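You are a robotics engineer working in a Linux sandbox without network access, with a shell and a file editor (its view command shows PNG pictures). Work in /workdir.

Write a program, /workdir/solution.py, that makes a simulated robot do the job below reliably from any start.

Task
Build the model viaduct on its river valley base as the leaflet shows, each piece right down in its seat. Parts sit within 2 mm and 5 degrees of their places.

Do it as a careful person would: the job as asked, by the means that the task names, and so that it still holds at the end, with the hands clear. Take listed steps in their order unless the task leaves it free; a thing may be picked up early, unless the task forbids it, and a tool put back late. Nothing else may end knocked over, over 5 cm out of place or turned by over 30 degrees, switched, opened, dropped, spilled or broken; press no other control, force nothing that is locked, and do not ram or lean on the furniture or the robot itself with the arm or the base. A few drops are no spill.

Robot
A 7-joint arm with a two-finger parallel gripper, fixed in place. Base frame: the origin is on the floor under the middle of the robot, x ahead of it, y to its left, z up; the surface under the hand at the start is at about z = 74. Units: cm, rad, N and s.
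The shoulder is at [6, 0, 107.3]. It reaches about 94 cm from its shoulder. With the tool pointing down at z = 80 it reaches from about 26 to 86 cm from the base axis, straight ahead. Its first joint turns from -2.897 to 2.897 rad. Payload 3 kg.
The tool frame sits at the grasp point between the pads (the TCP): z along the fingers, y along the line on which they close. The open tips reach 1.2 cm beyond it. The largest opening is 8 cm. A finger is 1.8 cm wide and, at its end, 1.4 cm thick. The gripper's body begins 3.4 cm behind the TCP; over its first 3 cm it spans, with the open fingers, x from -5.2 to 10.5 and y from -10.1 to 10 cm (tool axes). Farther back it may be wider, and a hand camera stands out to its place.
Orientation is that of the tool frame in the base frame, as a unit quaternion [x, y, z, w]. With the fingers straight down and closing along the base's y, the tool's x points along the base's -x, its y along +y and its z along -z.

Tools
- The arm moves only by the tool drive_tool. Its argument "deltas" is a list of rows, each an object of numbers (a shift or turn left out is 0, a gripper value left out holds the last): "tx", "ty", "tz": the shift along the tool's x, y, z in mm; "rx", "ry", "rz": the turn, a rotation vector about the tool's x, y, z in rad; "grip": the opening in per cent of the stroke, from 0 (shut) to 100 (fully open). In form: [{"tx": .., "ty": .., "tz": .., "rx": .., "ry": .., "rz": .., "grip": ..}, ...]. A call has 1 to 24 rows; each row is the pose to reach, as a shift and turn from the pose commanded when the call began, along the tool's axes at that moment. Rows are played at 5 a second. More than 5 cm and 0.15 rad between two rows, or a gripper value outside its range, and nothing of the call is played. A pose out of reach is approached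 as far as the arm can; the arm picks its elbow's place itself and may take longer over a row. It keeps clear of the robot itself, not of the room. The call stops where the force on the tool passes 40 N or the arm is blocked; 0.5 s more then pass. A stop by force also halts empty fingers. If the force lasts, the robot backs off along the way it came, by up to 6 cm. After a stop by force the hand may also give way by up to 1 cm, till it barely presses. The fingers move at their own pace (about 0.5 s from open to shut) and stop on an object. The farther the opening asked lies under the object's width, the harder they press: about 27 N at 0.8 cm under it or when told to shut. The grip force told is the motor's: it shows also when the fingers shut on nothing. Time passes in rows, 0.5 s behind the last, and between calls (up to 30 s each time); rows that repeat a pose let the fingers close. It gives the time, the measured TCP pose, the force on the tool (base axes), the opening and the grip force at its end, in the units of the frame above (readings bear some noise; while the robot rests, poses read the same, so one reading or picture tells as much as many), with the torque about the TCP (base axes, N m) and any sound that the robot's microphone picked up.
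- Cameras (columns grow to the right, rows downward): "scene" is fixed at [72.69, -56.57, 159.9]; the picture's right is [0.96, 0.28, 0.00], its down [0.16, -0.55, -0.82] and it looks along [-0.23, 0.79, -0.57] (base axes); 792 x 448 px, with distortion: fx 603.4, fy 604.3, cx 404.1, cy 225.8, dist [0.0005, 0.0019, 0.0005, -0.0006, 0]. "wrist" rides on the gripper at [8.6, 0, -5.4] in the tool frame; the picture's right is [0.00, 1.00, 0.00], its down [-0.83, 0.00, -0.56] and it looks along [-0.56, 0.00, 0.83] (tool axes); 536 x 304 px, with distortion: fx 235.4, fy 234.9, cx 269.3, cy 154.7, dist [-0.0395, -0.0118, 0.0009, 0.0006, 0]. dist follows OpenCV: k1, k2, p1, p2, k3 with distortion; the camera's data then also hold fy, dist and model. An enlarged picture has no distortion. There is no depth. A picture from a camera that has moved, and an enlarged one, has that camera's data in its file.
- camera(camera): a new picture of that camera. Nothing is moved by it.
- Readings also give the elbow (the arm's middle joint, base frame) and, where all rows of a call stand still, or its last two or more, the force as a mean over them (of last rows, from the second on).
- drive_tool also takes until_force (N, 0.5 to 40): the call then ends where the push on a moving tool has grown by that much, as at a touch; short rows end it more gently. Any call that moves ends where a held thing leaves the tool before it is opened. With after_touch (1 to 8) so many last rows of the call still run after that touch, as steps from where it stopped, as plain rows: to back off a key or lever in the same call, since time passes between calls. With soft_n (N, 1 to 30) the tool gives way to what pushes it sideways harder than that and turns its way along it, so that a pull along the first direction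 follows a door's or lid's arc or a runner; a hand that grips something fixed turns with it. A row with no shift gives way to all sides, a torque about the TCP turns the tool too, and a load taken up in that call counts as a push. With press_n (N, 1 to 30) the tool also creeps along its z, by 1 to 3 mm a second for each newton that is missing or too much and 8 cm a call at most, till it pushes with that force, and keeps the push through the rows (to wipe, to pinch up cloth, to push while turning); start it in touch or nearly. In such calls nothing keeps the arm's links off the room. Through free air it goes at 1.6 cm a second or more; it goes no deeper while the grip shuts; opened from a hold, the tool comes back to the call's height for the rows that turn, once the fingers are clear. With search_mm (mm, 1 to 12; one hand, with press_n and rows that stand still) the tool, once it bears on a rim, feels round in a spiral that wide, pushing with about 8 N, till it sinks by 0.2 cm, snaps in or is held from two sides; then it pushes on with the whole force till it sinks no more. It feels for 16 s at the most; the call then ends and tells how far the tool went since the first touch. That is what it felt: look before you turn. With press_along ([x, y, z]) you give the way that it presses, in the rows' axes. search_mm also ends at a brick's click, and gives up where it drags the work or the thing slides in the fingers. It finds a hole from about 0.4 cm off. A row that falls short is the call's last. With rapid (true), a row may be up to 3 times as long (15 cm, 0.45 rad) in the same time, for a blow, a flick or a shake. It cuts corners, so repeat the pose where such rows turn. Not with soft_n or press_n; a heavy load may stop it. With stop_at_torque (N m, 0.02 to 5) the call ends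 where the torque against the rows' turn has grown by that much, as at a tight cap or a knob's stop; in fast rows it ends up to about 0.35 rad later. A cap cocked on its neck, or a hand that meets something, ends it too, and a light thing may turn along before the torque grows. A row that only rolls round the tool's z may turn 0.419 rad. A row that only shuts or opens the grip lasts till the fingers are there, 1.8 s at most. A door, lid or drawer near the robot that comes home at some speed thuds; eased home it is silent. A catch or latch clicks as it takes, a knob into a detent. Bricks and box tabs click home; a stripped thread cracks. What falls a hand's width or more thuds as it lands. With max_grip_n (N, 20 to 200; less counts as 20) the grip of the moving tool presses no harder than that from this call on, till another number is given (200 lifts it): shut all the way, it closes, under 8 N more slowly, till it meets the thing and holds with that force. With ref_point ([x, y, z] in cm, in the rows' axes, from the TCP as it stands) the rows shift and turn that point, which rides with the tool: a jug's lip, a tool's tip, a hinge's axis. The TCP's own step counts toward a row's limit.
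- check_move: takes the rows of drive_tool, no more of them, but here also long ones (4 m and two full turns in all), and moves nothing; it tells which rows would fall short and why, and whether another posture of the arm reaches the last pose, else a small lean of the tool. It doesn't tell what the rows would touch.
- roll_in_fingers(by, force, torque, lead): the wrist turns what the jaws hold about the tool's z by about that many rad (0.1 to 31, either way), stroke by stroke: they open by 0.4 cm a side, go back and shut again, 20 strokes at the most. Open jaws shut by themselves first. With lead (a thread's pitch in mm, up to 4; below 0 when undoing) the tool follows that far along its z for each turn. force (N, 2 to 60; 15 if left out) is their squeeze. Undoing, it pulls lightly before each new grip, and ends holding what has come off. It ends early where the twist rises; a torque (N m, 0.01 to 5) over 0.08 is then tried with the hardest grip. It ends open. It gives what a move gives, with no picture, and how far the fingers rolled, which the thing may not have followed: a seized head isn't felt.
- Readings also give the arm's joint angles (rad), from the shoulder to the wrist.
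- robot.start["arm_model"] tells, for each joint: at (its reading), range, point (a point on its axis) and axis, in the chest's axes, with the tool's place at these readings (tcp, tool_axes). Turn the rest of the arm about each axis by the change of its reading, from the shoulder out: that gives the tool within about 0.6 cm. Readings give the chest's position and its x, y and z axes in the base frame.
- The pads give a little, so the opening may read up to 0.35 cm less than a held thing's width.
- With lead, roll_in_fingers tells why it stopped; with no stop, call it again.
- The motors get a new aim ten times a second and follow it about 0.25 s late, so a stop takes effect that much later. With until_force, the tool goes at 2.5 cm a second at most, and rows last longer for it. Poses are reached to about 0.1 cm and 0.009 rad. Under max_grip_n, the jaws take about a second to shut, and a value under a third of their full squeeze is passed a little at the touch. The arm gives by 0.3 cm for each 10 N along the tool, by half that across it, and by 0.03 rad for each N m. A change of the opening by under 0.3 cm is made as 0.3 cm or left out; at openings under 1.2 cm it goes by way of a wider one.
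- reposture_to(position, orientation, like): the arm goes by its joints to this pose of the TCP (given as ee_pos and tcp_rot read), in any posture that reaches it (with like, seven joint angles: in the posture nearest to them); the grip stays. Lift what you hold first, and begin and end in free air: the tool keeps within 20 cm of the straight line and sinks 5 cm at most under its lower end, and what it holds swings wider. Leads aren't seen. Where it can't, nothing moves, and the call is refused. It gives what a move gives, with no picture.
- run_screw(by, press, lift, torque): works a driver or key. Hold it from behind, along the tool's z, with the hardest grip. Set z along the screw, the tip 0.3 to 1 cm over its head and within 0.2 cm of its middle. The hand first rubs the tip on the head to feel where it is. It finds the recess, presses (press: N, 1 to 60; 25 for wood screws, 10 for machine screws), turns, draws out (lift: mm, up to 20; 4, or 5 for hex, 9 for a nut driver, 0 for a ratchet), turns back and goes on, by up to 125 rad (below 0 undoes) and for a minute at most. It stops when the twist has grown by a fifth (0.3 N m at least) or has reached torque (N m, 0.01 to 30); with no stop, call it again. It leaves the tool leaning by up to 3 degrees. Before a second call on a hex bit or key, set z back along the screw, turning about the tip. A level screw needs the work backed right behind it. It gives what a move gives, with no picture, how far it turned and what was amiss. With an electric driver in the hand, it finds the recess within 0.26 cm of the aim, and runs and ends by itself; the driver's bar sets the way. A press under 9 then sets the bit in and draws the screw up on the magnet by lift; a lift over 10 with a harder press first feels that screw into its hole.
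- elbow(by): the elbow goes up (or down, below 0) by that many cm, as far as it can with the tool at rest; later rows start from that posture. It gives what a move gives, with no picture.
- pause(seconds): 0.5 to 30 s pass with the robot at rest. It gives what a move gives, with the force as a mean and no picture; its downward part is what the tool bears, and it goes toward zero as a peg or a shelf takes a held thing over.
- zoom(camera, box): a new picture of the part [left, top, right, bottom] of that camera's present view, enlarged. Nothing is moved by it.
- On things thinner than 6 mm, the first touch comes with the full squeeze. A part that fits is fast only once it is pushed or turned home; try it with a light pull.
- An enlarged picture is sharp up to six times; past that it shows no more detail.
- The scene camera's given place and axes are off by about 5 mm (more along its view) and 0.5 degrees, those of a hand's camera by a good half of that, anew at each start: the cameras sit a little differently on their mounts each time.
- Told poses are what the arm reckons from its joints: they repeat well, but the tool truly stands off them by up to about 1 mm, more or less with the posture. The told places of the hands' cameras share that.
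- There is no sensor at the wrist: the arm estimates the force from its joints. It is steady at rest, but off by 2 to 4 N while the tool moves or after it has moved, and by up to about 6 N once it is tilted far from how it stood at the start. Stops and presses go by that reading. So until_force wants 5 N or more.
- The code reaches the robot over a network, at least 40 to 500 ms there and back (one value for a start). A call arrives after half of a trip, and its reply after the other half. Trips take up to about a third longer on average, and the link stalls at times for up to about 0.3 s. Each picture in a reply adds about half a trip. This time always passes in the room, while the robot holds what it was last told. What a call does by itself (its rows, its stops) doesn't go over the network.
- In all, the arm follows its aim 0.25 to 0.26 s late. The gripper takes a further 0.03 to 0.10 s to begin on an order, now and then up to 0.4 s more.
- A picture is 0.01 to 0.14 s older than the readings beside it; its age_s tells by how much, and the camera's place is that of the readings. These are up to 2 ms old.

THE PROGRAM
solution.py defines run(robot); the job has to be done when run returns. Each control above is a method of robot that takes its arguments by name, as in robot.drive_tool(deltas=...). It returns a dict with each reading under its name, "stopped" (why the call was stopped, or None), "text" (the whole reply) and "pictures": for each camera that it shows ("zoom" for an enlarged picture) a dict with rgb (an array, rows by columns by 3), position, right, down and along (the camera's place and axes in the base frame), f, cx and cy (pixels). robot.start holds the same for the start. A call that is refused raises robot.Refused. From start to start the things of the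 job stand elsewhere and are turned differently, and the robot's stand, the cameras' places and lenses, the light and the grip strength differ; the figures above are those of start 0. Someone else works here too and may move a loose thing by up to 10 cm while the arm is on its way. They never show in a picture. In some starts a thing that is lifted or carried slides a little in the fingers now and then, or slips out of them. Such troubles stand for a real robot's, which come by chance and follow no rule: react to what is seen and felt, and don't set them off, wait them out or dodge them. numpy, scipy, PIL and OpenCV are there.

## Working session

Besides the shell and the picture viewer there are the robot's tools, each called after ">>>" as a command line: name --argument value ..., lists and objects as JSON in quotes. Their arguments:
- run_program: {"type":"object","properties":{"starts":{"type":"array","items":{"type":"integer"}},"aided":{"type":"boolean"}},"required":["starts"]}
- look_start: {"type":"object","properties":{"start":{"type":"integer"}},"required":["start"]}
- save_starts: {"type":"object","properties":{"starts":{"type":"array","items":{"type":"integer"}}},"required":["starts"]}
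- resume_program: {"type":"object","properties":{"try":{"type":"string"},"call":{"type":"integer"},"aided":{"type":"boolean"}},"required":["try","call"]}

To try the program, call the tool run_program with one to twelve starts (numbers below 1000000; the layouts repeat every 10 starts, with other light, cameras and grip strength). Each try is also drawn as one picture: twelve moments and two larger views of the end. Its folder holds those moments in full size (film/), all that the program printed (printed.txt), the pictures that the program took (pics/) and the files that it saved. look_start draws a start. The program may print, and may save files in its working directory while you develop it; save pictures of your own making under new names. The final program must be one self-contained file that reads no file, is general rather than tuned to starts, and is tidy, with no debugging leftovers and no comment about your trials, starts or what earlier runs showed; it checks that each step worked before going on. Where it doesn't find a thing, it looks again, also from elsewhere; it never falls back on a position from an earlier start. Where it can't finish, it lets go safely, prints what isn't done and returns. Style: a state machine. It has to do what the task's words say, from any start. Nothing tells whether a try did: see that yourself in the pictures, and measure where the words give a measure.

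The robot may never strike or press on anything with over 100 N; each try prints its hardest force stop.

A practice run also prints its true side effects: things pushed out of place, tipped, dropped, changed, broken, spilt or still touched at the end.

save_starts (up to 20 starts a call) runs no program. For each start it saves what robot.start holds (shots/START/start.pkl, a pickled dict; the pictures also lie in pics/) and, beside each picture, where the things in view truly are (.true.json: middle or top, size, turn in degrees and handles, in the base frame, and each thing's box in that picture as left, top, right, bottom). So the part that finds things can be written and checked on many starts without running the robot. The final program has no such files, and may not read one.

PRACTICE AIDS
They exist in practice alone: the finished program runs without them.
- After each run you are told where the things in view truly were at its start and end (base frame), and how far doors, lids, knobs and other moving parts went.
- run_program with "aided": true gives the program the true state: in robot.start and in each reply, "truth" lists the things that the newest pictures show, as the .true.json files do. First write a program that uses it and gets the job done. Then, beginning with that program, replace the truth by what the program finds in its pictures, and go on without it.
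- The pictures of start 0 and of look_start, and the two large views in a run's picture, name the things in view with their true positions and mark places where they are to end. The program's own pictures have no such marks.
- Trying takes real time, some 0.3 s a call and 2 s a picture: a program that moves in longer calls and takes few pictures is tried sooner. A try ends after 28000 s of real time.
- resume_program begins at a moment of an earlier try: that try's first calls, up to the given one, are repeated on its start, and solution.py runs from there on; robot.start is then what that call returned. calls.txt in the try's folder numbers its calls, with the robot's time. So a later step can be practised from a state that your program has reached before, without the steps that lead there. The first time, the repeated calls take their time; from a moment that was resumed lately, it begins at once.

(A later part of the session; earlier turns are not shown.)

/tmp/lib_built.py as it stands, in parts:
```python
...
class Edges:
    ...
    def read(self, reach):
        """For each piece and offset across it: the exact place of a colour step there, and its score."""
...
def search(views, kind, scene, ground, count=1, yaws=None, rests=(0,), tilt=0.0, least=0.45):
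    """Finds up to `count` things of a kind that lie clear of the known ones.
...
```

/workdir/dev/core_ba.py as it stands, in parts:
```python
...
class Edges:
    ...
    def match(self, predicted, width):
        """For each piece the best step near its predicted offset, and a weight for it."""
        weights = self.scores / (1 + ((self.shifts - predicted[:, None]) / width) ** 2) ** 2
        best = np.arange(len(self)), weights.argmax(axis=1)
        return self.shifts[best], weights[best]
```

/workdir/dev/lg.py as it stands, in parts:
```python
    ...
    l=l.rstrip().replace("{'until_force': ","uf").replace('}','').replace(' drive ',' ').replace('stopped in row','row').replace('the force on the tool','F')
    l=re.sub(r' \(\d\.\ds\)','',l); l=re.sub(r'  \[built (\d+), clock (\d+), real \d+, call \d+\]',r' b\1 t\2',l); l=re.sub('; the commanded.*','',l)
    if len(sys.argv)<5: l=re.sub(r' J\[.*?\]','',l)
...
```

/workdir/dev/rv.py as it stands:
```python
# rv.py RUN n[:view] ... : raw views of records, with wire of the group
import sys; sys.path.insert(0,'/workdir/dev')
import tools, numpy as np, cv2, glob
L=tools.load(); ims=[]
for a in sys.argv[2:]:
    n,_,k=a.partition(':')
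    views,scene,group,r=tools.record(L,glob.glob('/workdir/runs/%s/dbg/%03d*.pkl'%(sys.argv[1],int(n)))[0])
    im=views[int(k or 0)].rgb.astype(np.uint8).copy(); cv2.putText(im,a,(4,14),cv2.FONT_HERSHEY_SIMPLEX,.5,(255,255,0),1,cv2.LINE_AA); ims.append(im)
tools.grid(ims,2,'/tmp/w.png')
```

View /tmp/w.png

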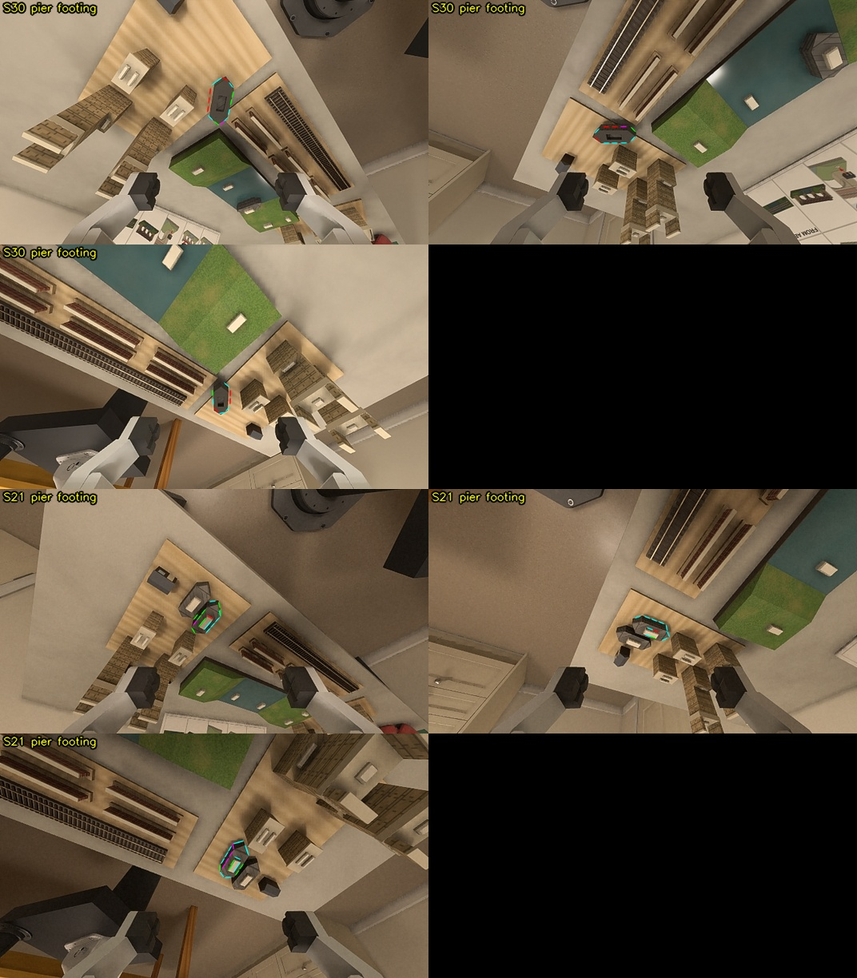

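```bash
cd /workdir; python3 - <<'E'
import re
L=[l for l in open('runs/030_start52/log.txt').read().split('\n') if ' miss ' not in l and 'TEXT' not in l]
i=next(k for k,l in enumerate(L) if 'built 11,' in l)
for l in L[i:i+135]:
    l=re.sub(r' J\[.*?\]','',l); l=re.sub(r' \(\d\.\ds\)','',l); print(l[:150])
E
```

```text
SELECT  [built 11, clock 466, real 800, call 245] 
APPROACH  [built 11, clock 466, real 801, call 245] parapet step 11 at [24.09 57.67 75.15] lean 0 open [2.4 2.4]
   #246 drive n=13  -> [24.09 57.64 80.35] yaw-38.8 lean0.2 F[-0.9 -0.3 0.0] gap2.42/0  
   L170 parapet q=0.70 d=[-0.09 -0.01 0.00] r=[-0.0 0.0 0.0]
GRASP  [built 11, clock 471, real 804, call 247] 
   #248 drive n=7 {'until_force': 8} -> [24.02 57.67 77.84] yaw-38.8 lean0.2 F[-1.4 0.6 1.2] gap2.42/0  
   #249 drive n=2  -> [24.02 57.67 77.86] yaw-38.8 lean0.2 F[-1.4 0.4 1.4] gap0.53/29  
   L171 parapet q=0.64 d=[-0.05 -0.03 -0.03] r=[-0.1 0.0 0.0]
   L172 parapet q=0.64 d=[-0.00 -0.00 -0.00] r=[-0.0 -0.0 0.0]
CARRY  [built 11, clock 475, real 808, call 250] 
   #251 drive n=3  -> [24.05 57.65 79.34] yaw-38.8 lean0.2 F[-0.9 0.4 0.7] gap0.53/29  
   #252 drive n=24  -> [38.47 56.99 98.00] yaw-122.6 lean0.1 F[-1.9 1.1 -1.9] gap0.53/28  
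   #253 drive n=18  -> [55.57 56.27 96.43] yaw138.9 lean0.3 F[-1.3 -1.1 1.6] gap0.53/29  
ALIGN  [built 11, clock 487, real 822, call 253] 
   L173 base q=0.64 d=[0.05 -0.00 -0.03] r=[-0.0 0.0 0.2]
   L174 base q=0.65 d=[0.00 -0.00 -0.00] r=[0.0 0.0 0.0]
   L175 parapet q=0.69 d=[-0.00 -0.02 -0.01] r=[0.1 -0.0 -0.0]
   L176 parapet q=0.71 d=[-0.00 -0.00 0.00] r=[0.0 -0.0 0.0]
   #256 drive n=10 {'until_force': 7} -> [55.40 56.49 93.54] yaw138.9 lean0.3 F[-1.2 0.5 1.0] gap0.53/29  
   L177 base q=0.59 d=[0.00 0.00 -0.01] r=[0.1 0.0 0.0]
   L178 base q=0.59 d=[0.00 -0.00 0.00] r=[0.0 0.0 0.0]
   L179 base q=0.59 d=[0.00 0.00 -0.01] r=[0.1 0.0 0.0]
   L180 base q=0.59 d=[0.00 0.00 -0.00] r=[0.0 0.0 0.0]
   L181 parapet q=0.50 d=[-0.00 -0.01 0.00] r=[0.0 -0.1 0.0]
   L182 parapet q=0.50 d=[-0.00 -0.00 -0.00] r=[0.0 -0.0 0.0]
   L183 parapet q=0.50 d=[-0.00 -0.01 0.00] r=[0.0 -0.1 0.0]
   L184 parapet q=0.50 d=[-0.00 -0.00 -0.00] r=[0.0 -0.0 0.0]
   L185 parapet q=0.50 d=[-0.00 -0.01 -0.01] r=[0.0 -0.3 0.0]
   L186 parapet q=0.49 d=[-0.00 -0.00 -0.00] r=[0.0 -0.0 0.0]
   L187 parapet q=0.45 d=[-0.02 -0.02 0.02] r=[0.0 -0.2 0.0]
   L188 parapet q=0.49 d=[-0.00 -0.00 0.00] r=[0.0 -0.0 -0.0]
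INSERT  [built 11, clock 491, real 832, call 258] 
   #259 drive n=6 {'until_force': 10} -> [55.45 56.34 92.58] yaw138.9 lean0.3 F[-0.4 0.5 0.4] gap0.53/30  
   #260 drive n=7 {'until_force': 14.0} -> [55.50 56.37 92.29] yaw139.0 lean0.2 F[-1.6 0.0 11.9] gap0.53/29  
RELEASE  [built 11, clock 498, real 842, call 260] 
   #261 drive n=2  -> [55.49 56.36 92.30] yaw139.1 lean0.2 F[-1.4 0.3 0.2] gap2.42/0  
   #262 drive n=6  -> [52.77 53.27 94.92] yaw139.1 lean0.2 F[-1.6 1.3 0.9] gap2.42/0  
VERIFY  [built 11, clock 501, real 846, call 262] 
   L189 parapet q=0.56 d=[-0.02 -0.05 0.01] r=[-0.0 -0.0 -0.0]
   L190 parapet q=0.50 d=[0.01 0.00 0.00] r=[0.0 -0.0 0.0]
   L191 parapet q=0.56 d=[-0.01 -0.05 0.00] r=[0.0 -0.0 0.0]
   L192 parapet q=0.55 d=[-0.00 0.00 0.00] r=[0.0 -0.0 -0.0]
   L193 base q=0.61 d=[-0.07 0.02 -0.01] r=[-0.1 0.0 -0.1]
   L194 base q=0.61 d=[-0.00 0.00 -0.00] r=[-0.0 0.0 -0.0]
   L195 parapet q=0.57 d=[0.01 0.00 0.04] r=[0.0 0.4 0.2]
   L196 parapet q=0.56 d=[-0.01 -0.00 0.00] r=[0.0 0.1 0.1]
   L197 parapet q=0.53 d=[-0.02 -0.00 0.04] r=[-0.1 1.1 0.6]
   L198 parapet q=0.60 d=[0.00 0.00 -0.00] r=[-0.0 0.0 -0.0]
SELECT  [built 12, clock 501, real 849, call 264] 
APPROACH  [built 12, clock 501, real 849, call 264] parapet step 12 at [32.69 46.07 75.17] lean 0 open [2.4 2.4]
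   #265 drive n=24  -> [37.40 47.81 95.65] yaw-81.8 lean0.2 F[-1.3 0.6 0.7] gap2.42/0  
   #266 drive n=16  -> [32.72 46.12 80.39] yaw-39.0 lean0.1 F[-0.7 0.5 -0.1] gap2.42/0  
   L199 parapet q=0.73 d=[-0.08 0.01 0.01] r=[-0.0 -0.0 -0.0]
GRASP  [built 12, clock 513, real 858, call 267] 
   #268 drive n=7 {'until_force': 8} -> [32.63 46.13 77.94] yaw-39.0 lean0.0 F[0.3 0.8 0.4] gap2.42/0  
   #269 drive n=2  -> [32.61 46.13 77.95] yaw-39.0 lean0.0 F[0.3 0.9 0.6] gap0.55/29  
   L200 parapet q=0.58 d=[-0.03 -0.04 -0.02] r=[-0.1 0.0 0.0]
   L201 parapet q=0.58 d=[-0.00 -0.00 -0.00] r=[-0.0 -0.0 0.0]
   L202 parapet q=0.58 d=[-0.02 -0.04 -0.03] r=[-0.1 0.0 0.0]
   L203 parapet q=0.58 d=[0.00 -0.00 -0.00] r=[-0.0 -0.0 0.0]
CARRY  [built 12, clock 517, real 863, call 270] 
   #271 drive n=3  -> [32.58 46.12 79.35] yaw-39.0 lean0.0 F[-0.4 0.6 0.1] gap0.55/28  
   #272 drive n=16  -> [47.29 63.31 96.25] yaw-41.0 lean0.4 F[-1.4 0.5 1.9] gap0.55/29  
ALIGN  [built 12, clock 523, real 869, call 272] 
   L204 base q=0.67 d=[0.11 0.09 0.05] r=[0.0 0.1 -0.1]
   L205 base q=0.67 d=[0.01 0.00 0.01] r=[0.0 0.0 -0.0]
   L206 parapet q=0.67 d=[0.00 -0.00 -0.00] r=[-0.1 -0.1 -0.0]
   L207 parapet q=0.67 d=[0.00 -0.00 -0.00] r=[-0.0 -0.0 -0.0]
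   #275 drive n=4 {'until_force': 7} -> [47.43 63.32 95.09] yaw-41.0 lean0.3 F[-1.7 1.2 0.6] gap0.55/29  
   L208 base q=0.62 d=[0.00 0.01 -0.03] r=[0.1 0.0 -0.0]
   L209 base q=0.62 d=[-0.00 -0.00 -0.01] r=[0.0 0.0 -0.0]
   L210 parapet q=0.60 d=[0.00 -0.00 0.01] r=[0.0 -0.0 -0.0]
   L211 parapet q=0.62 d=[0.00 -0.00 -0.00] r=[-0.0 -0.0 -0.0]
PASS_BETWEEN  [built 12, clock 526, real 877, call 277] 
   #278 drive n=4 {'until_force': 10} -> [47.49 63.31 94.55] yaw-41.0 lean0.3 F[-1.6 1.3 3.3] gap0.55/29  
   #279 drive n=3 {'until_force': 7} -> [47.40 63.36 93.82] yaw-40.9 lean0.3 F[-2.8 1.5 5.1] gap0.55/29  
   L212 base q=0.61 d=[0.02 -0.00 0.00] r=[0.0 0.0 0.0]
   L213 base q=0.61 d=[0.00 -0.00 0.00] r=[0.0 0.0 0.0]
   L214 parapet q=0.55 d=[-0.01 -0.01 -0.35] r=[0.0 0.1 -0.2]
   L215 parapet q=0.52 d=[-0.00 0.00 -0.01] r=[0.0 0.0 -0.0]
   L216 parapet q=0.52 d=[-0.01 0.01 -0.77] r=[-0.0 0.1 0.0]
   L217 parapet q=0.56 d=[-0.00 0.00 0.00] r=[-0.0 0.0 -0.0]
   L218 parapet q=0.42 d=[-0.02 -0.01 -0.05] r=[0.0 3.8 -0.3]
   L219 parapet q=0.44 d=[-0.00 0.00 -0.01] r=[-0.0 0.0 -0.0]
   L220 parapet q=0.46 d=[-0.22 -0.00 -0.55] r=[-0.0 -1.3 -0.1]
   L221 parapet q=0.58 d=[0.00 0.00 0.00] r=[-0.0 -0.0 -0.0]
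INSERT  [built 12, clock 530, real 892, call 281] 
   #282 drive n=8 {'until_force': 10} -> [47.43 63.38 93.18] yaw-40.9 lean0.5 F[-2.8 0.7 2.7] gap0.55/29 STOP stopped in row 8: the force on the tool 
   #283 drive n=2 {'press_n': 10, 'search_mm': 3, 'press_along': [-0.0009562008021684553, 0.008893867712219566, 0.9999599915982358]} -> [47.41 63.25 9
BACK_OFF  [built 12, clock 553, real 954, call 283] 
   #284 drive n=5  -> [47.18 63.32 95.59] yaw-40.4 lean2.2 F[-1.3 0.3 0.3] gap0.53/29  
!! SETBACK the parapet does not go down into its seat
LOOK_ASIDE  [built 12, clock 554, real 959, call 284] 
   #285 drive n=5  -> [42.51 58.03 96.63] yaw-40.2 lean1.8 F[-2.0 0.0 1.5] gap0.53/29  
   L222 base q=0.66 d=[-0.04 -0.07 -0.03] r=[-0.2 -0.0 -0.0]
   L223 base q=0.66 d=[-0.00 0.00 -0.01] r=[-0.0 -0.0 -0.0]
   L224 parapet q=0.44 d=[-0.03 0.02 -0.16] r=[-0.1 3.3 0.2]
   L225 parapet q=0.58 d=[-0.00 0.00 0.00] r=[-0.0 0.0 -0.0]
   L226 parapet q=0.57 d=[-0.02 0.02 -0.44] r=[-0.0 0.3 0.1]
   L227 parapet q=0.57 d=[-0.00 0.00 -0.00] r=[-0.0 0.0 -0.0]
   L228 parapet q=0.51 d=[0.16 0.02 -0.36] r=[-0.1 0.0 0.1]
   L229 parapet q=0.50 d=[0.00 0.00 -0.00] r=[-0.0 0.0 -0.0]
CARRY  [built 12, clock 556, real 964, call 287] 
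   #288 drive n=3  -> [42.52 58.11 98.07] yaw-40.2 lean1.8 F[-1.0 0.5 0.0] gap0.53/29  
   #289 drive n=6  -> [47.34 63.27 95.69] yaw-41.2 lean3.8 F[-1.9 -0.1 1.5] gap0.53/29  
ALIGN  [built 12, clock 562, real 970, call 289] 
   L230 base q=0.66 d=[0.04 0.04 0.07] r=[0.1 0.0 0.0]
   L231 base q=0.66 d=[0.01 0.00 0.01] r=[0.0 0.0 -0.0]
   L232 parapet q=0.70 d=[-0.00 0.00 -0.00] r=[-0.0 0.0 -0.0]
   L233 parapet q=0.70 d=[0.00 0.00 0.00] r=[-0.0 0.0 -0.0]
   #292 drive n=4 {'until_force': 7} -> [47.44 63.25 94.58] yaw-41.2 lean3.9 F[-0.8 0.6 1.4] gap0.53/29  
   L234 base q=0.65 d=[0.03 0.02 0.01] r=[-0.0 -0.0 0.0]
   L235 base q=0.65 d=[0.00 0.00 0.00] r=[-0.0 -0.0 0.0]
   L236 parapet q=0.62 d=[0.00 -0.00 0.01] r=[-0.0 0.0 -0.0]
   L237 parapet q=0.62 d=[0.00 -0.00 0.00] r=[-0.0 0.0 0.0]
PASS_BETWEEN  [built 12, clock 564, real 977, call 294] 
   #295 drive n=4 {'until_force': 10} -> [47.56 63.22 94.05] yaw-41.2 lean3.5 F[-0.9 0.3 4.2] gap0.53/29  
   #296 drive n=3 {'until_force': 7} -> [47.48 63.32 93.52] yaw-41.1 lean3.4 F[-3.3 2.5 6.4] gap0.53/29  
   L238 base q=0.61 d=[-0.01 -0.02 -0.07] r=[0.0 0.1 -0.0]
   L239 base q=0.66 d=[-0.00 -0.00 -0.01] r=[0.0 0.0 -0.0]
   L240 parapet q=0.50 d=[-0.01 0.01 -0.23] r=[-0.0 0.1 -0.5]
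   L241 parapet q=0.50 d=[-0.00 0.00 -0.00] r=[-0.0 0.0 -0.1]
   L242 parapet q=0.43 d=[-0.01 -0.00 -0.64] r=[-0.0 0.1 0.2]
   L243 parapet q=0.43 d=[-0.00 -0.00 0.00] r=[-0.0 0.0 0.0]
   L244 parapet q=0.51 d=[-0.02 0.00 -0.04] r=[-0.1 5.8 -0.1]
   L245 parapet q=0.56 d=[-0.00 0.00 0.00] r=[-0.0 0.0 -0.0]
   L246 parapet q=0.36 d=[-0.15 0.01 0.01] r=[-0.0 4.6 -0.3]
   L247 parapet q=0.61 d=[-0.00 0.00 0.00] r=[-0.0 0.0 -0.0]
   #299 drive n=2 {'until_force': 8} -> [47.57 63.27 93.67] yaw-41.2 lean7.2 F[-3.3 3.5 10.9] gap0.53/29  
   L248 base q=0.56 d=[0.02 0.01 -0.01] r=[0.0 0.0 -0.0]
   L249 base q=0.63 d=[-0.00 -0.00 -0.00] r=[0.0 0.0 -0.0]
   L250 parapet q=0.48 d=[-0.01 0.00 -0.19] r=[-0.0 0.1 -0.0]
   L251 parapet q=0.53 d=[-0.00 0.00 0.00] r=[-0.0 0.0 -0.0]
   L252 parapet q=0.48 d=[-0.00 0.00 -0.21] r=[-0.0 0.1 -0.0]
   L253 parapet q=0.53 d=[-0.00 0.00 0.00] r=[-0.0 0.0 -0.0]
```

```bash
cd /workdir; python3 - <<'E'
import re
L=[l for l in open('runs/030_start52/log.txt').read().split('\n') if ' miss ' not in l and 'TEXT' not in l]
i=next(k for k,l in enumerate(L) if 'built 10,' in l); j=next(k for k,l in enumerate(L) if 'built 11,' in l)
for l in L[i+10:j]:
    l=re.sub(r' J\[.*?\]','',l); l=re.sub(r' \(\d\.\ds\)','',l); print(l[:130])
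E
python3 dev/rv.py 030_start52 207:0 207:1 217:0 217:1 225:0 225:1
```

```text
   #231 drive n=2  -> [21.73 54.88 77.85] yaw-38.9 lean0.1 F[-1.2 -0.2 -0.1] gap0.53/29  
   L144 parapet q=0.61 d=[-0.03 -0.04 -0.01] r=[-0.0 0.0 0.0]
   L145 parapet q=0.60 d=[-0.00 -0.00 -0.00] r=[-0.0 -0.0 0.0]
CARRY  [built 10, clock 446, real 765, call 232] 
   #233 drive n=3  -> [21.74 54.90 79.36] yaw-38.9 lean0.1 F[-0.4 -0.1 0.3] gap0.53/30  
   #234 drive n=17  -> [39.33 70.35 96.48] yaw-40.9 lean0.3 F[-1.1 0.0 1.0] gap0.53/29  
ALIGN  [built 10, clock 452, real 774, call 234] 
   L146 base q=0.69 d=[0.02 0.09 -0.01] r=[-0.0 -0.0 -0.4]
   L147 base q=0.69 d=[0.00 0.00 -0.00] r=[-0.0 0.0 -0.0]
   L148 parapet q=0.66 d=[0.00 0.00 -0.01] r=[0.1 -0.0 -0.1]
   L149 parapet q=0.72 d=[0.00 0.00 -0.00] r=[0.0 -0.0 -0.0]
   #237 drive n=10 {'until_force': 7} -> [39.52 70.29 93.56] yaw-40.9 lean0.3 F[-1.7 1.5 0.5] gap0.53/29  
   L150 base q=0.65 d=[0.02 0.00 -0.00] r=[0.0 0.0 0.1]
   L151 base q=0.65 d=[-0.00 -0.00 0.00] r=[0.0 0.0 0.0]
   L152 parapet q=0.48 d=[0.00 0.00 -0.01] r=[-0.1 -0.0 -0.1]
   L153 parapet q=0.49 d=[0.00 0.00 -0.00] r=[-0.0 -0.0 -0.0]
   L154 parapet q=0.48 d=[0.00 0.00 -0.01] r=[-0.1 -0.0 -0.1]
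   L155 parapet q=0.49 d=[0.00 0.00 -0.00] r=[-0.0 -0.0 -0.0]
   L156 parapet q=0.48 d=[-0.00 0.00 -0.01] r=[-0.1 -0.1 -0.1]
   L157 parapet q=0.49 d=[0.00 0.00 -0.00] r=[-0.0 -0.0 -0.0]
   L158 parapet q=0.41 d=[0.06 0.00 -0.16] r=[-0.2 -0.6 -0.0]
   L159 parapet q=0.48 d=[0.00 0.00 -0.00] r=[-0.1 -0.0 0.0]
INSERT  [built 10, clock 456, real 784, call 239] 
   #240 drive n=6 {'until_force': 10} -> [39.31 70.39 92.57] yaw-40.9 lean0.3 F[-1.2 2.7 1.0] gap0.53/29  
   #241 drive n=7 {'until_force': 14.0} -> [39.35 70.43 92.30] yaw-40.9 lean0.2 F[-1.9 1.0 11.5] gap0.53/29  
RELEASE  [built 10, clock 462, real 794, call 241] 
   #242 drive n=2  -> [39.34 70.43 92.30] yaw-40.9 lean0.3 F[-1.7 1.5 1.1] gap2.42/0  
   #243 drive n=6  -> [36.67 67.37 94.90] yaw-40.9 lean0.3 F[-0.9 0.3 0.8] gap2.42/0  
VERIFY  [built 10, clock 466, real 798, call 243] 
   L160 parapet q=0.57 d=[-0.02 0.03 0.00] r=[0.0 -0.0 0.0]
   L161 parapet q=0.52 d=[0.02 -0.00 -0.00] r=[-0.0 0.0 -0.1]
   L162 parapet q=0.53 d=[0.01 0.03 0.00] r=[-0.0 0.0 -0.1]
   L163 parapet q=0.52 d=[-0.01 0.00 0.00] r=[-0.0 0.0 0.0]
   L164 base q=0.63 d=[0.01 0.02 -0.04] r=[-0.1 0.1 0.0]
   L165 base q=0.64 d=[-0.00 0.00 -0.01] r=[-0.0 0.0 0.0]
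   L166 parapet q=0.45 d=[-0.01 0.02 0.03] r=[0.0 -0.1 -0.0]
   L167 parapet q=0.52 d=[0.00 -0.00 -0.00] r=[-0.0 0.0 -0.0]
   L168 parapet q=0.46 d=[0.08 -0.09 0.16] r=[-1.6 -0.3 -0.2]
   L169 parapet q=0.64 d=[-0.00 -0.00 0.00] r=[-0.0 0.0 0.0]
```

View /tmp/w.png

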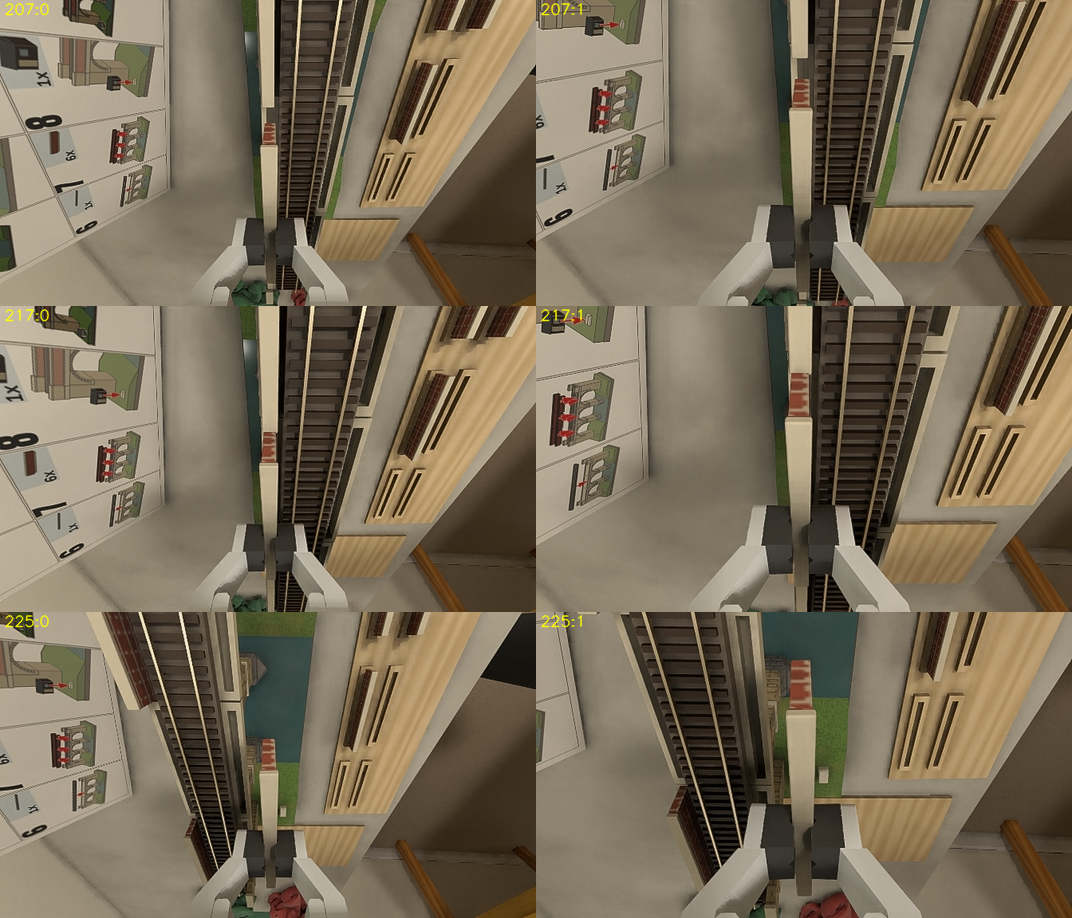

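```bash
cd /workdir; cat > dev/q.py <<'E'
import re,sys
# q.py RUN built_from n_lines [skip] : very compact log; of each run of L lines on one kind only the first and the best
L=[l for l in open('/workdir/runs/%s/log.txt'%sys.argv[1]).read().split('\n') if ' miss ' not in l and 'TEXT' not in l]
key=sys.argv[2]; key='built %s,'%key if key.isdigit() else key
i=next(k for k,l in enumerate(L) if key in l); out=[]; grp=[]
def flush():
    if grp:
        q=[float(re.search(r'q=(\S+)',g).group(1)) for g in grp]; b=max(range(len(q)),key=lambda k:q[k]+ (0.05 if k<2 else 0))
        out.append(grp[0]+('' if len(grp)==1 else ' (+%d, best %.2f%s)'%(len(grp)-1,q[b],'' if b<2 else ' after'+grp[b-b%2][grp[b-b%2].index(' d='):]))); grp.clear()
for l in L[i:]:
    l=re.sub(r' J\[.*?\]','',l); l=re.sub(r' \(\d+\.\ds\)','',l); l=re.sub(r"\{'until_force': (\S+)\}",r'uf\1',l); l=re.sub(r"\{'press_n.*?\}",'SPIRAL',l)
    l=re.sub(r'  \[built (\d+), clock (\d+), real \d+, call \d+\]',r' b\1',l).replace(' drive ',' ').replace('stopped in row','row').replace('0.00','0').replace('-0 ','0 ')
    m=re.match(r'   L\d+ (.*) q=',l)
    if m:
        if grp and re.match(r'   L\d+ (.*) q=',grp[0]).group(1)!=m.group(1): flush()
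        grp.append(l); continue
    flush(); out.append(l[:135])
flush(); s=int(sys.argv[4]) if len(sys.argv)>4 else 0
print('\n'.join(out[s:s+int(sys.argv[3])]))
E
python3 dev/q.py 030_start53 15 100 10 | grep -v "base q\|^CARRY\|^LOOK"
```

```text
   #324 n=3  -> [45.38 39.69 79.37] yaw-46.2 lean0.3 F[0.1 0.2 -0.7] gap0.56/28  
   #325 n=15  -> [44.20 58.29 96.25] yaw-47.3 lean0.1 F[1.3 0.0 0.5] gap0.56/28  
ALIGN b15 
   L282 parapet q=0.50 d=[0 -0.02 0.01] r=[0.0 -0.1 -0.0] (+7, best 0.50)
   #328 n=4 uf7 -> [44.24 58.29 95.16] yaw-47.3 lean0.1 F[0.4 -0.3 0.8] gap0.56/28  
   L294 parapet q=0.51 d=[0 -0.02 0.02] r=[0.1 -0.1 -0.1] (+7, best 0.51)
PASS_BETWEEN b15 
   #331 n=5 uf10 -> [44.25 58.34 94.50] yaw-47.4 lean0.1 F[-0.2 -0.6 3.1] gap0.56/28  
   #332 n=3 uf7 -> [44.14 58.41 93.80] yaw-47.3 lean0.3 F[-0.5 0.3 4.0] gap0.56/27  
   L306 parapet q=0.45 d=[-0.01 0 -0.32] r=[0.0 0.1 -0.6] (+7, best 0.57 after d=[-0.13 0 -0.35] r=[-0.0 2.8 -0.4])
INSERT b15 
   #335 n=8 uf10 -> [44.20 58.38 93.14] yaw-47.4 lean0.1 F[0.3 -0.6 1.5] gap0.54/28 STOP row 8: the force on the tool changed by as muc
   #336 n=2 SPIRAL -> [44.18 58.32 92.74] yaw-47.0 lean0.9 F[4.4 -1.5 6.1] gap0.54/28  
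BACK_OFF b15 
   #337 n=5  -> [43.94 58.43 95.53] yaw-47.9 lean0.7 F[0.5 -0.5 -1.3] gap0.54/28  
!! SETBACK the parapet does not go down into its seat
   #338 n=5  -> [38.71 53.71 96.60] yaw-47.9 lean0.7 F[0.3 -1.5 0.4] gap0.54/28  
   L320 parapet q=0.32 d=[0.02 0.01 -0.23] r=[0.0 2.7 -0.1] (+5, best 0.51 after d=[-0.07 0 0.14] r=[-0.0 9.2 0.2])
   #341 n=3  -> [38.73 53.78 98.07] yaw-47.9 lean0.7 F[0.3 -1.2 -0.9] gap0.54/28  
   #342 n=6  -> [44.18 58.33 95.58] yaw-48.3 lean2.4 F[-0.3 -0.8 -0.4] gap0.54/28  
ALIGN b15 
   L330 parapet q=0.44 d=[-0.02 0.02 -0.35] r=[-0.0 0.2 0.2] (+7, best 0.53 after d=[0.02 0 0.02] r=[-0.1 4.4 0.3])
   #345 n=2 uf8 -> [44.20 58.32 95.51] yaw-47.9 lean7.4 F[-0.2 -0.4 -1.4] gap0.54/28  
   L342 parapet q=0.56 d=[0.01 -0.01 -0.01] r=[0.0 0.0 0.6] (+7, best 0.56)
   #348 n=2 uf8 -> [44.25 58.29 95.48] yaw-47.0 lean7.5 F[0.3 -0.5 -0.8] gap0.54/28  
   L354 parapet q=0.58 d=[0.01 -0.01 -0.01] r=[0.0 0.0 0.6] (+1, best 0.60)
   #351 n=4 uf7 -> [44.33 58.29 94.48] yaw-47.0 lean7.6 F[0.1 -0.6 0.1] gap0.54/28  
   L360 parapet q=0.41 d=[0 0 0.01] r=[-0.0 0.1 0.0] (+7, best 0.46)
PASS_BETWEEN b15 
   #354 n=5 uf10 -> [44.33 58.39 93.73] yaw-47.0 lean7.6 F[0.1 -1.0 0.2] gap0.54/28  
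   #355 n=3 uf7 -> [44.30 58.40 92.93] yaw-47.0 lean7.6 F[0.6 -1.3 0.1] gap0.54/29  
   L372 parapet q=0.41 d=[0 0 0.01] r=[-0.0 0.0 -0.1] (+7, best 0.45)
   #358 n=2 uf8 -> [44.32 58.39 93.04] yaw-47.8 lean7.4 F[0.0 -1.1 -0.1] gap0.54/28  
   L384 parapet q=0.43 d=[0 0 -0] r=[-0.1 0.0 0.3] (+7, best 0.52)
INSERT b15 
   #361 n=6 uf10 -> [44.28 58.45 92.45] yaw-47.7 lean7.1 F[-1.8 -0.4 8.1] gap0.54/28  
   #362 n=2 SPIRAL -> [44.22 58.19 92.29] yaw-47.1 lean9.9 F[-0.1 1.6 1.6] gap0.53/28 STOP row 2: it sank and bears again, or is held f
BACK_OFF b15 
   #363 n=5  -> [44.24 58.10 95.72] yaw-47.1 lean9.8 F[0.7 0.0 -0.4] gap0.53/28  
!! SETBACK the parapet does not go down into its seat
   #364 n=5  -> [39.09 53.31 96.81] yaw-47.1 lean9.9 F[2.1 0.0 -0.2] gap0.53/28  
   L398 parapet q=0.30 d=[-0.03 0 0.11] r=[-0.1 1.0 0.2] (+5, best 0.50)
   #367 n=3  -> [39.06 53.36 98.27] yaw-47.1 lean9.9 F[1.7 -1.4 -2.0] gap0.53/28  
   #368 n=6  -> [44.29 58.30 95.81] yaw-47.5 lean8.4 F[0.2 0.2 -0.4] gap0.53/28  
ALIGN b15 
   L408 parapet q=0.51 d=[0 -0.01 0.01] r=[-0.0 0.0 0.2] (+7, best 0.55)
   #371 n=4 uf7 -> [44.44 58.31 94.64] yaw-47.5 lean8.4 F[0.8 0.0 0.0] gap0.53/28  
   L420 parapet q=0.43 d=[0 0 -0] r=[-0.0 -0.0 0.0] (+7, best 0.49)
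PASS_BETWEEN b15 
   #374 n=5 uf10 -> [44.44 58.31 93.86] yaw-47.5 lean8.4 F[1.0 -1.0 -0.6] gap0.53/28  
   #375 n=3 uf7 -> [44.44 58.34 93.11] yaw-47.5 lean8.4 F[1.2 -0.7 -0.8] gap0.53/28  
   L432 parapet q=0.39 d=[0 0 0.01] r=[0.0 0.0 -0.0] (+7, best 0.47)
INSERT b15 
   #378 n=6 uf10 -> [44.48 58.33 92.73] yaw-47.5 lean8.8 F[1.3 -3.1 7.8] gap0.53/28  
   #379 n=2 SPIRAL -> [44.57 58.53 92.67] yaw-48.0 lean8.4 F[-3.9 -1.9 6.3] gap0.53/27  
BACK_OFF b15 
   #380 n=5  -> [44.67 58.43 95.39] yaw-47.7 lean8.3 F[1.1 -1.6 -2.0] gap0.53/27  
!! SETBACK the parapet does not go down into its seat
   #381 n=5  -> [39.56 53.68 96.43] yaw-47.7 lean8.4 F[-0.2 -0.7 -0.3] gap0.53/28  
   L446 parapet q=0.46 d=[0.01 -0.01 0.11] r=[-0.2 0.9 0.1] (+5, best 0.52)
   #384 n=3  -> [39.54 53.77 97.95] yaw-47.7 lean8.4 F[0.1 -0.7 -1.5] gap0.53/28  
   #385 n=4  -> [44.27 58.20 95.85] yaw-47.2 lean9.3 F[0.3 -0.4 1.3] gap0.53/28  
ALIGN b15 
   L456 parapet q=0.60 d=[0 -0.01 -0.01] r=[-0.1 -0.1 0.1] (+1, best 0.61)
   #388 n=4 uf7 -> [44.38 58.13 94.66] yaw-47.2 lean9.3 F[1.4 -0.3 0.7] gap0.53/28  
   L462 parapet q=0.49 d=[0.01 -0.01 -0.03] r=[0.1 -0.1 0.5] (+7, best 0.50)
PASS_BETWEEN b15 
   #391 n=5 uf10 -> [44.23 58.18 93.86] yaw-47.2 lean9.3 F[1.6 -0.9 1.0] gap0.53/28  
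   #392 n=3 uf7 -> [44.23 58.19 93.09] yaw-47.2 lean9.3 F[0.6 -0.2 -0.1] gap0.53/28  
   L474 parapet q=0.40 d=[0 0 -0.01] r=[0.2 -0.0 0.9] (+7, best 0.43)
INSERT b15 
   #395 n=5 uf10 -> [44.26 58.28 92.30] yaw-47.2 lean9.3 F[0.2 -0.5 1.7] gap0.53/28  
   #396 n=7 uf14.0 -> [44.26 58.30 92.27] yaw-47.3 lean9.3 F[-1.5 -2.5 2.1] gap0.53/28 STOP row 7: the force on the tool changed by as 
BACK_OFF b15 
   #397 n=5  -> [44.20 58.28 95.71] yaw-47.3 lean9.2 F[0.6 -0.1 -1.8] gap0.53/28  
!! SETBACK the parapet does not go down into its seat
```

```bash
cd /workdir; python3 dev/q.py 030_start57 12 62 10 | grep -v "base q\|^CARRY\|^LOOK"; echo ....;  python3 dev/q.py 030_start57 15 50 10 | grep -v "base q\|^CARRY\|^LOOK"
```

```text
   #270 n=3  -> [33.53 45.47 79.39] yaw-44.0 lean0.3 F[1.6 0.2 -1.7] gap0.55/35  
   #271 n=16  -> [48.68 61.49 96.30] yaw-40.0 lean0.0 F[-0.3 0.9 -0.1] gap0.53/35  
ALIGN b12 
   L200 parapet q=0.55 d=[0 -0.01 0.01] r=[0.1 -0.1 0.1] (+7, best 0.62 after d=[0.06 -0.02 -0.16] r=[0.1 -1.0 0.2])
   #274 n=4 uf7 -> [48.74 61.33 95.18] yaw-40.0 lean0.1 F[0.9 0.9 -1.2] gap0.53/35  
   L209 parapet q=0.57 d=[0 0 0.02] r=[0.1 -0.1 0.0] (+7, best 0.58)
PASS_BETWEEN b12 
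   #277 n=5 uf10 -> [48.83 61.36 94.53] yaw-40.0 lean0.3 F[0.4 -0.7 1.7] gap0.53/35  
   #278 n=2 SPIRAL -> [48.62 61.50 93.27] yaw-40.1 lean3.0 F[-0.2 0.7 -1.2] gap0.53/35 STOP row 2: it sank and bears again, or is held 
INSERT b12 
   #279 n=4 uf10 -> [48.71 61.54 93.25] yaw-40.0 lean3.2 F[-2.0 0.6 7.0] gap0.53/34  
   #280 n=2 SPIRAL -> [48.80 61.58 92.83] yaw-39.0 lean1.3 F[0.3 2.3 4.6] gap0.53/35  
   #281 n=8 uf14.0 -> [48.96 61.55 92.40] yaw-39.0 lean1.7 F[-1.0 -0.3 18.2] gap0.53/35  
RELEASE b12 
   #282 n=2  -> [48.96 61.54 92.43] yaw-38.9 lean1.7 F[-1.9 -0.5 -1.4] gap2.42/0  
   #283 n=6  -> [46.23 58.34 94.45] yaw-38.9 lean1.6 F[0.5 -1.0 1.0] gap2.42/0  
VERIFY b12 
   L217 parapet q=0.14 d=[0 0.30 0] r=[0.0 0.0 -0.1] (+2, best 0.25)
   #286 n=2  -> [46.22 58.36 94.42] yaw-38.9 lean1.6 F[0.4 -1.0 1.0] gap0/26  
   #287 n=2  -> [46.22 58.36 94.42] yaw-38.9 lean1.6 F[0.3 -0.8 1.1] gap2.40/0  
   L224 parapet q=0.10 d=[0 0.14 0.11] r=[-0.1 -0.3 0.5] (+2, best 0.60)
   #288 n=21  -> [48.48 60.95 96.15] yaw-129.6 lean10.9 F[-0.2 0.4 -1.1] gap2.40/0  
   L231 parapet q=0.11 d=[-0.02 0.14 0.39] r=[-0.2 -0.2 0.3] (+1, best 0.12)
   #291 n=9  -> [48.68 60.93 96.26] yaw-89.8 lean11.0 F[0.5 0.9 -0.8] gap2.40/0  
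   L237 parapet q=0.15 d=[0.01 0.05 0.06] r=[-0.1 -1.4 1.4] (+2, best 0.58 after d=[0.15 0.01 -0.01] r=[-0.1 0.0 0.0])
!! SETBACK the parapet is not seated
SELECT b12 
APPROACH b12 parapet step 12 at [49.00 61.35 90.38] lean 0 open [2.4 2.4]
   #294 n=12  -> [48.54 61.53 96.56] yaw-38.5 lean9.2 F[0.4 -0.2 -0.2] gap2.40/0  
   L240 parapet q=0.45 d=[-0.01 -0.10 -0] r=[0.1 -0.0 -0.3] (+3, best 0.45)
!! SETBACK the parapet is not where it was
SEEK b12 
   #296 n=1  -> [48.54 61.52 96.55] yaw-38.6 lean9.2 F[0.4 -0.3 -0.3] gap2.40/0  
   #297 n=2  -> [48.55 61.53 96.47] yaw-38.4 lean9.6 F[-0.4 0.8 -1.3] gap7.96/0  
   #298 n=8  -> [52.09 52.64 95.94] yaw-69.6 lean0.4 F[-0.3 -1.1 -2.0] gap7.96/0  
   #300 n=20  -> [39.67 59.75 96.02] yaw-169.9 lean0.2 F[1.2 -1.0 -2.5] gap7.96/0  
   #302 n=24  -> [42.42 63.40 95.98] yaw-42.2 lean0.3 F[0.1 -0.7 -1.1] gap7.96/0  
   #303 n=24  -> [45.35 67.26 95.99] yaw96.2 lean0.1 F[0.2 0.3 -1.5] gap7.96/0  
   #304 n=2  -> [45.42 67.42 95.93] yaw100.2 lean0.1 F[0.7 0.2 0.3] gap7.96/0  
   L244 parapet q=0.10 d=[0 -0.05 0.06] r=[-0.0 -0.1 0.2] (+6, best 0.48 after d=[0 -0.03 0.04] r=[-0.1 -0.1 -0.2])
   S251
   search parapet spots=6917 views=3: 
SELECT b12 
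SEEK b12 
   #306 n=1  -> [45.40 67.43 97.93] yaw100.2 lean0.1 F[0.5 -0.1 -2.8] gap7.96/0  
   #307 n=2  -> [45.41 67.43 97.98] yaw100.2 lean0.1 F[0.5 -0.8 -1.5] gap7.96/0  
   #308 n=9  -> [49.01 64.60 98.99] yaw64.8 lean0.1 F[-0.3 2.1 -1.3] gap7.96/0  
   #310 n=24  -> [45.00 66.44 98.98] yaw-62.9 lean0.1 F[0.9 0.8 -0.9] gap7.96/0  
   #311 n=24  -> [40.50 68.54 98.98] yaw152.5 lean0.2 F[-0.9 0.2 -1.7] gap7.96/0  
   #312 n=4  -> [40.16 68.76 99.07] yaw140.2 lean0.1 F[0.2 2.5 -1.9] gap7.96/0  
   #314 n=19  -> [42.34 52.08 99.00] yaw-125.1 lean0.1 F[-0.3 0.4 -1.3] gap7.96/0  
   #316 n=17  -> [57.51 54.07 98.93] yaw-39.9 lean0.1 F[-0.7 -0.9 -1.4] gap7.96/0  
   L252 parapet q=0.90 d=[0.04 -0.03 0] r=[-0.0 -0.0 -0.1] (+7, best 0.90)
SELECT b12 
APPROACH b12 parapet step 12 at [48.98 61.33 90.44] lean 0 open [2.4 2.4]
   #318 n=8  -> [48.57 61.46 94.36] yaw-39.7 lean9.7 F[0.5 -0.2 -1.4] gap2.38/0  
   L260 parapet q=0.46 d=[0.06 -0.01 -0.01] r=[-0.2 0.1 -0.4] (+1, best 0.66)
....
   #384 n=24  -> [46.05 47.72 97.86] yaw-135.7 lean0.4 F[0.1 0.4 -2.7] gap0.55/35  
   #385 n=18  -> [45.79 57.95 96.31] yaw-40.1 lean0.2 F[-1.1 0.1 0.1] gap0.55/35  
ALIGN b15 
   L361 parapet q=0.72 d=[0 -0.01 -0.02] r=[-0.0 -0.0 -0.1]
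   #388 n=5 uf7 -> [45.91 57.85 95.03] yaw-40.1 lean0.3 F[1.7 0.2 -2.9] gap0.55/35  
   L366 parapet q=0.62 d=[0 0 0.03] r=[0.0 -0.0 -0.0] (+1, best 0.62)
PASS_BETWEEN b15 
   #391 n=4 uf10 -> [45.92 57.83 94.57] yaw-40.1 lean0.2 F[-0.2 -1.8 -0.8] gap0.55/35  
   #392 n=2 SPIRAL -> [45.77 58.00 93.23] yaw-39.4 lean1.4 F[3.0 -2.0 -1.3] gap0.55/35 STOP row 2: it sank and bears again, or is held 
INSERT b15 
   #393 n=3 uf10 -> [45.79 58.01 93.22] yaw-39.4 lean1.6 F[-0.3 -3.0 7.5] gap0.55/35  
   #394 n=2 SPIRAL -> [45.81 57.92 92.92] yaw-39.9 lean1.2 F[1.5 1.1 7.0] gap0.55/35  
BACK_OFF b15 
   #395 n=5  -> [45.74 57.79 95.85] yaw-40.0 lean1.4 F[1.5 0.5 0.9] gap0.55/35  
!! SETBACK the parapet does not go down into its seat
   #396 n=5  -> [41.31 52.44 96.85] yaw-40.0 lean1.4 F[0.3 2.1 -0.9] gap0.55/35  
   L374 parapet q=0.28 d=[-0.06 -0.02 -0.43] r=[-0.2 5.3 0.0] (+5, best 0.56)
   #399 n=3  -> [41.28 52.41 98.38] yaw-40.0 lean1.4 F[0.9 -0.1 -0.9] gap0.55/34  
   #400 n=6  -> [45.80 57.90 95.68] yaw-39.7 lean4.9 F[0.7 -0.3 -1.7] gap0.55/35  
ALIGN b15 
   L384 parapet q=0.70 d=[0 0 0.02] r=[0.1 0.1 -0.0]
   #403 n=4 uf7 -> [45.81 57.87 94.63] yaw-39.7 lean4.9 F[-0.1 -0.6 -1.8] gap0.55/35  
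   L389 parapet q=0.67 d=[0 0.01 -0] r=[0.0 0.1 0.0] (+1, best 0.67)
PASS_BETWEEN b15 
   #406 n=5 uf10 -> [45.94 57.92 93.75] yaw-39.7 lean4.9 F[3.4 1.0 -1.6] gap0.55/35  
   #407 n=3 uf7 -> [45.95 57.91 93.00] yaw-39.7 lean4.9 F[3.0 0.5 0.8] gap0.55/35  
   L395 parapet q=0.61 d=[0 0.01 0] r=[0.1 0.0 -0.2] (+1, best 0.64)
INSERT b15 
   #410 n=6 uf10 -> [45.91 57.94 92.62] yaw-39.8 lean4.8 F[-1.6 -0.5 8.1] gap0.55/35  
   #411 n=2 SPIRAL -> [45.97 57.80 92.30] yaw-38.9 lean8.9 F[1.2 2.4 -1.6] gap0.55/35 STOP row 2: it sank and bears again, or is held f
BACK_OFF b15 
   #412 n=5  -> [46.08 57.71 95.87] yaw-38.9 lean8.8 F[-1.2 0.9 -3.0] gap0.55/34  
!! SETBACK the parapet does not go down into its seat
   #413 n=5  -> [41.64 52.35 96.99] yaw-38.9 lean8.8 F[0.6 0.2 -2.2] gap0.55/35  
   L403 parapet q=0.36 d=[0.01 0 0.15] r=[-0.0 1.8 0.0] (+5, best 0.59)
   #416 n=3  -> [41.57 52.35 98.46] yaw-38.9 lean8.8 F[2.4 1.9 -0.2] gap0.55/35  
   #417 n=6  -> [45.97 58.01 95.94] yaw-39.5 lean7.5 F[1.5 -0.5 -2.4] gap0.55/35  
ALIGN b15 
```

```bash
cd /workdir; ls shots/0 shots/0/pics; head -c 700 shots/0/pics/*scene*.true.json; echo; python3 dev/q.py 030_start57 12 22 10 | grep "base q"; python3 dev/q.py 030_start57 15 22 10 | grep "base q"; python3 dev/q.py 030_start53 15 22 10 | grep "base q"; ls runs/030_start57/dbg | sed -n '/^20[0-9]/p' | tr '\n' ' '
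```

```text
shots/0:
pics
start.pkl

shots/0/pics:
000_scene.json
000_scene.png
000_scene.true.json
000_wrist.json
000_wrist.png
000_wrist.true.json
{"time_s": 0.0, "things": [{"name": "river valley base", "centre": [45.3, 58.7, 76.2], "size": [44.0, 15.0, 4.4], "yaw": -52.0, "tilt": 0, "foot_top_z": [74.0, 78.4], "box": [368, 178, 495, 303]}, {"name": "pier footing", "centre": [53.0, 22.7, 76.1], "size": [3.2, 8.6, 3.0], "yaw": -39.0, "tilt": 0, "foot_top_z": [74.6, 77.6], "box": [402, 330, 438, 361]}, {"name": "viaduct pier", "centre": [61.0, 29.5, 77.6], "size": [2.8, 5.3, 6.1], "yaw": -39.0, "tilt": 0, "foot_top_z": [74.6, 80.7], "box": [455, 303, 486, 342]}, {"name": "viaduct abutment", "centre": [66.6, 37.8, 81.9], "size": [4.7, 5.8, 14.6], "yaw": -39.0, "tilt": 0, "foot_top_z": [74.6, 89.2], "box": [486, 247, 530, 322]}, {"name": 
   L199 base q=0.73 d=[0.14 -0.01 0.05] r=[0.1 0.1 -0.1]
   L208 base q=0.79 d=[0.02 0.03 -0] r=[0.1 0.0 0.0]
   L359 base q=0.61 d=[-0.07 0.04 -0] r=[0.0 -0.1 -0.0] (+1, best 0.61)
   L362 base q=0.58 d=[-0.02 0 -0.03] r=[-0.0 -0.0 -0.0] (+3, best 0.59)
   L368 base q=0.52 d=[0.05 0.01 0.01] r=[0.0 0.1 -0.1] (+5, best 0.53)
   L278 base q=0.56 d=[0 0.01 0.08] r=[-0.1 -0.0 0.1] (+3, best 0.57)
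   L290 base q=0.56 d=[-0.01 0.02 -0.02] r=[0.0 -0.0 -0.1] (+3, best 0.57)
   L302 base q=0.39 d=[-0.03 -0.03 0] r=[0.0 -0.1 0.0] (+3, best 0.51)
   L314 base q=0.49 d=[0.02 -0.06 -0.05] r=[0.0 -0.0 -0.3] (+5, best 0.49)
200.jpg 200.pkl 201.jpg 201.pkl 202.jpg 202.pkl 203.jpg 203.pkl 204.jpg 204.pkl 205.jpg 205.pkl 206.pkl 207.pkl 208.pkl 209.jpg 209.pkl 
```

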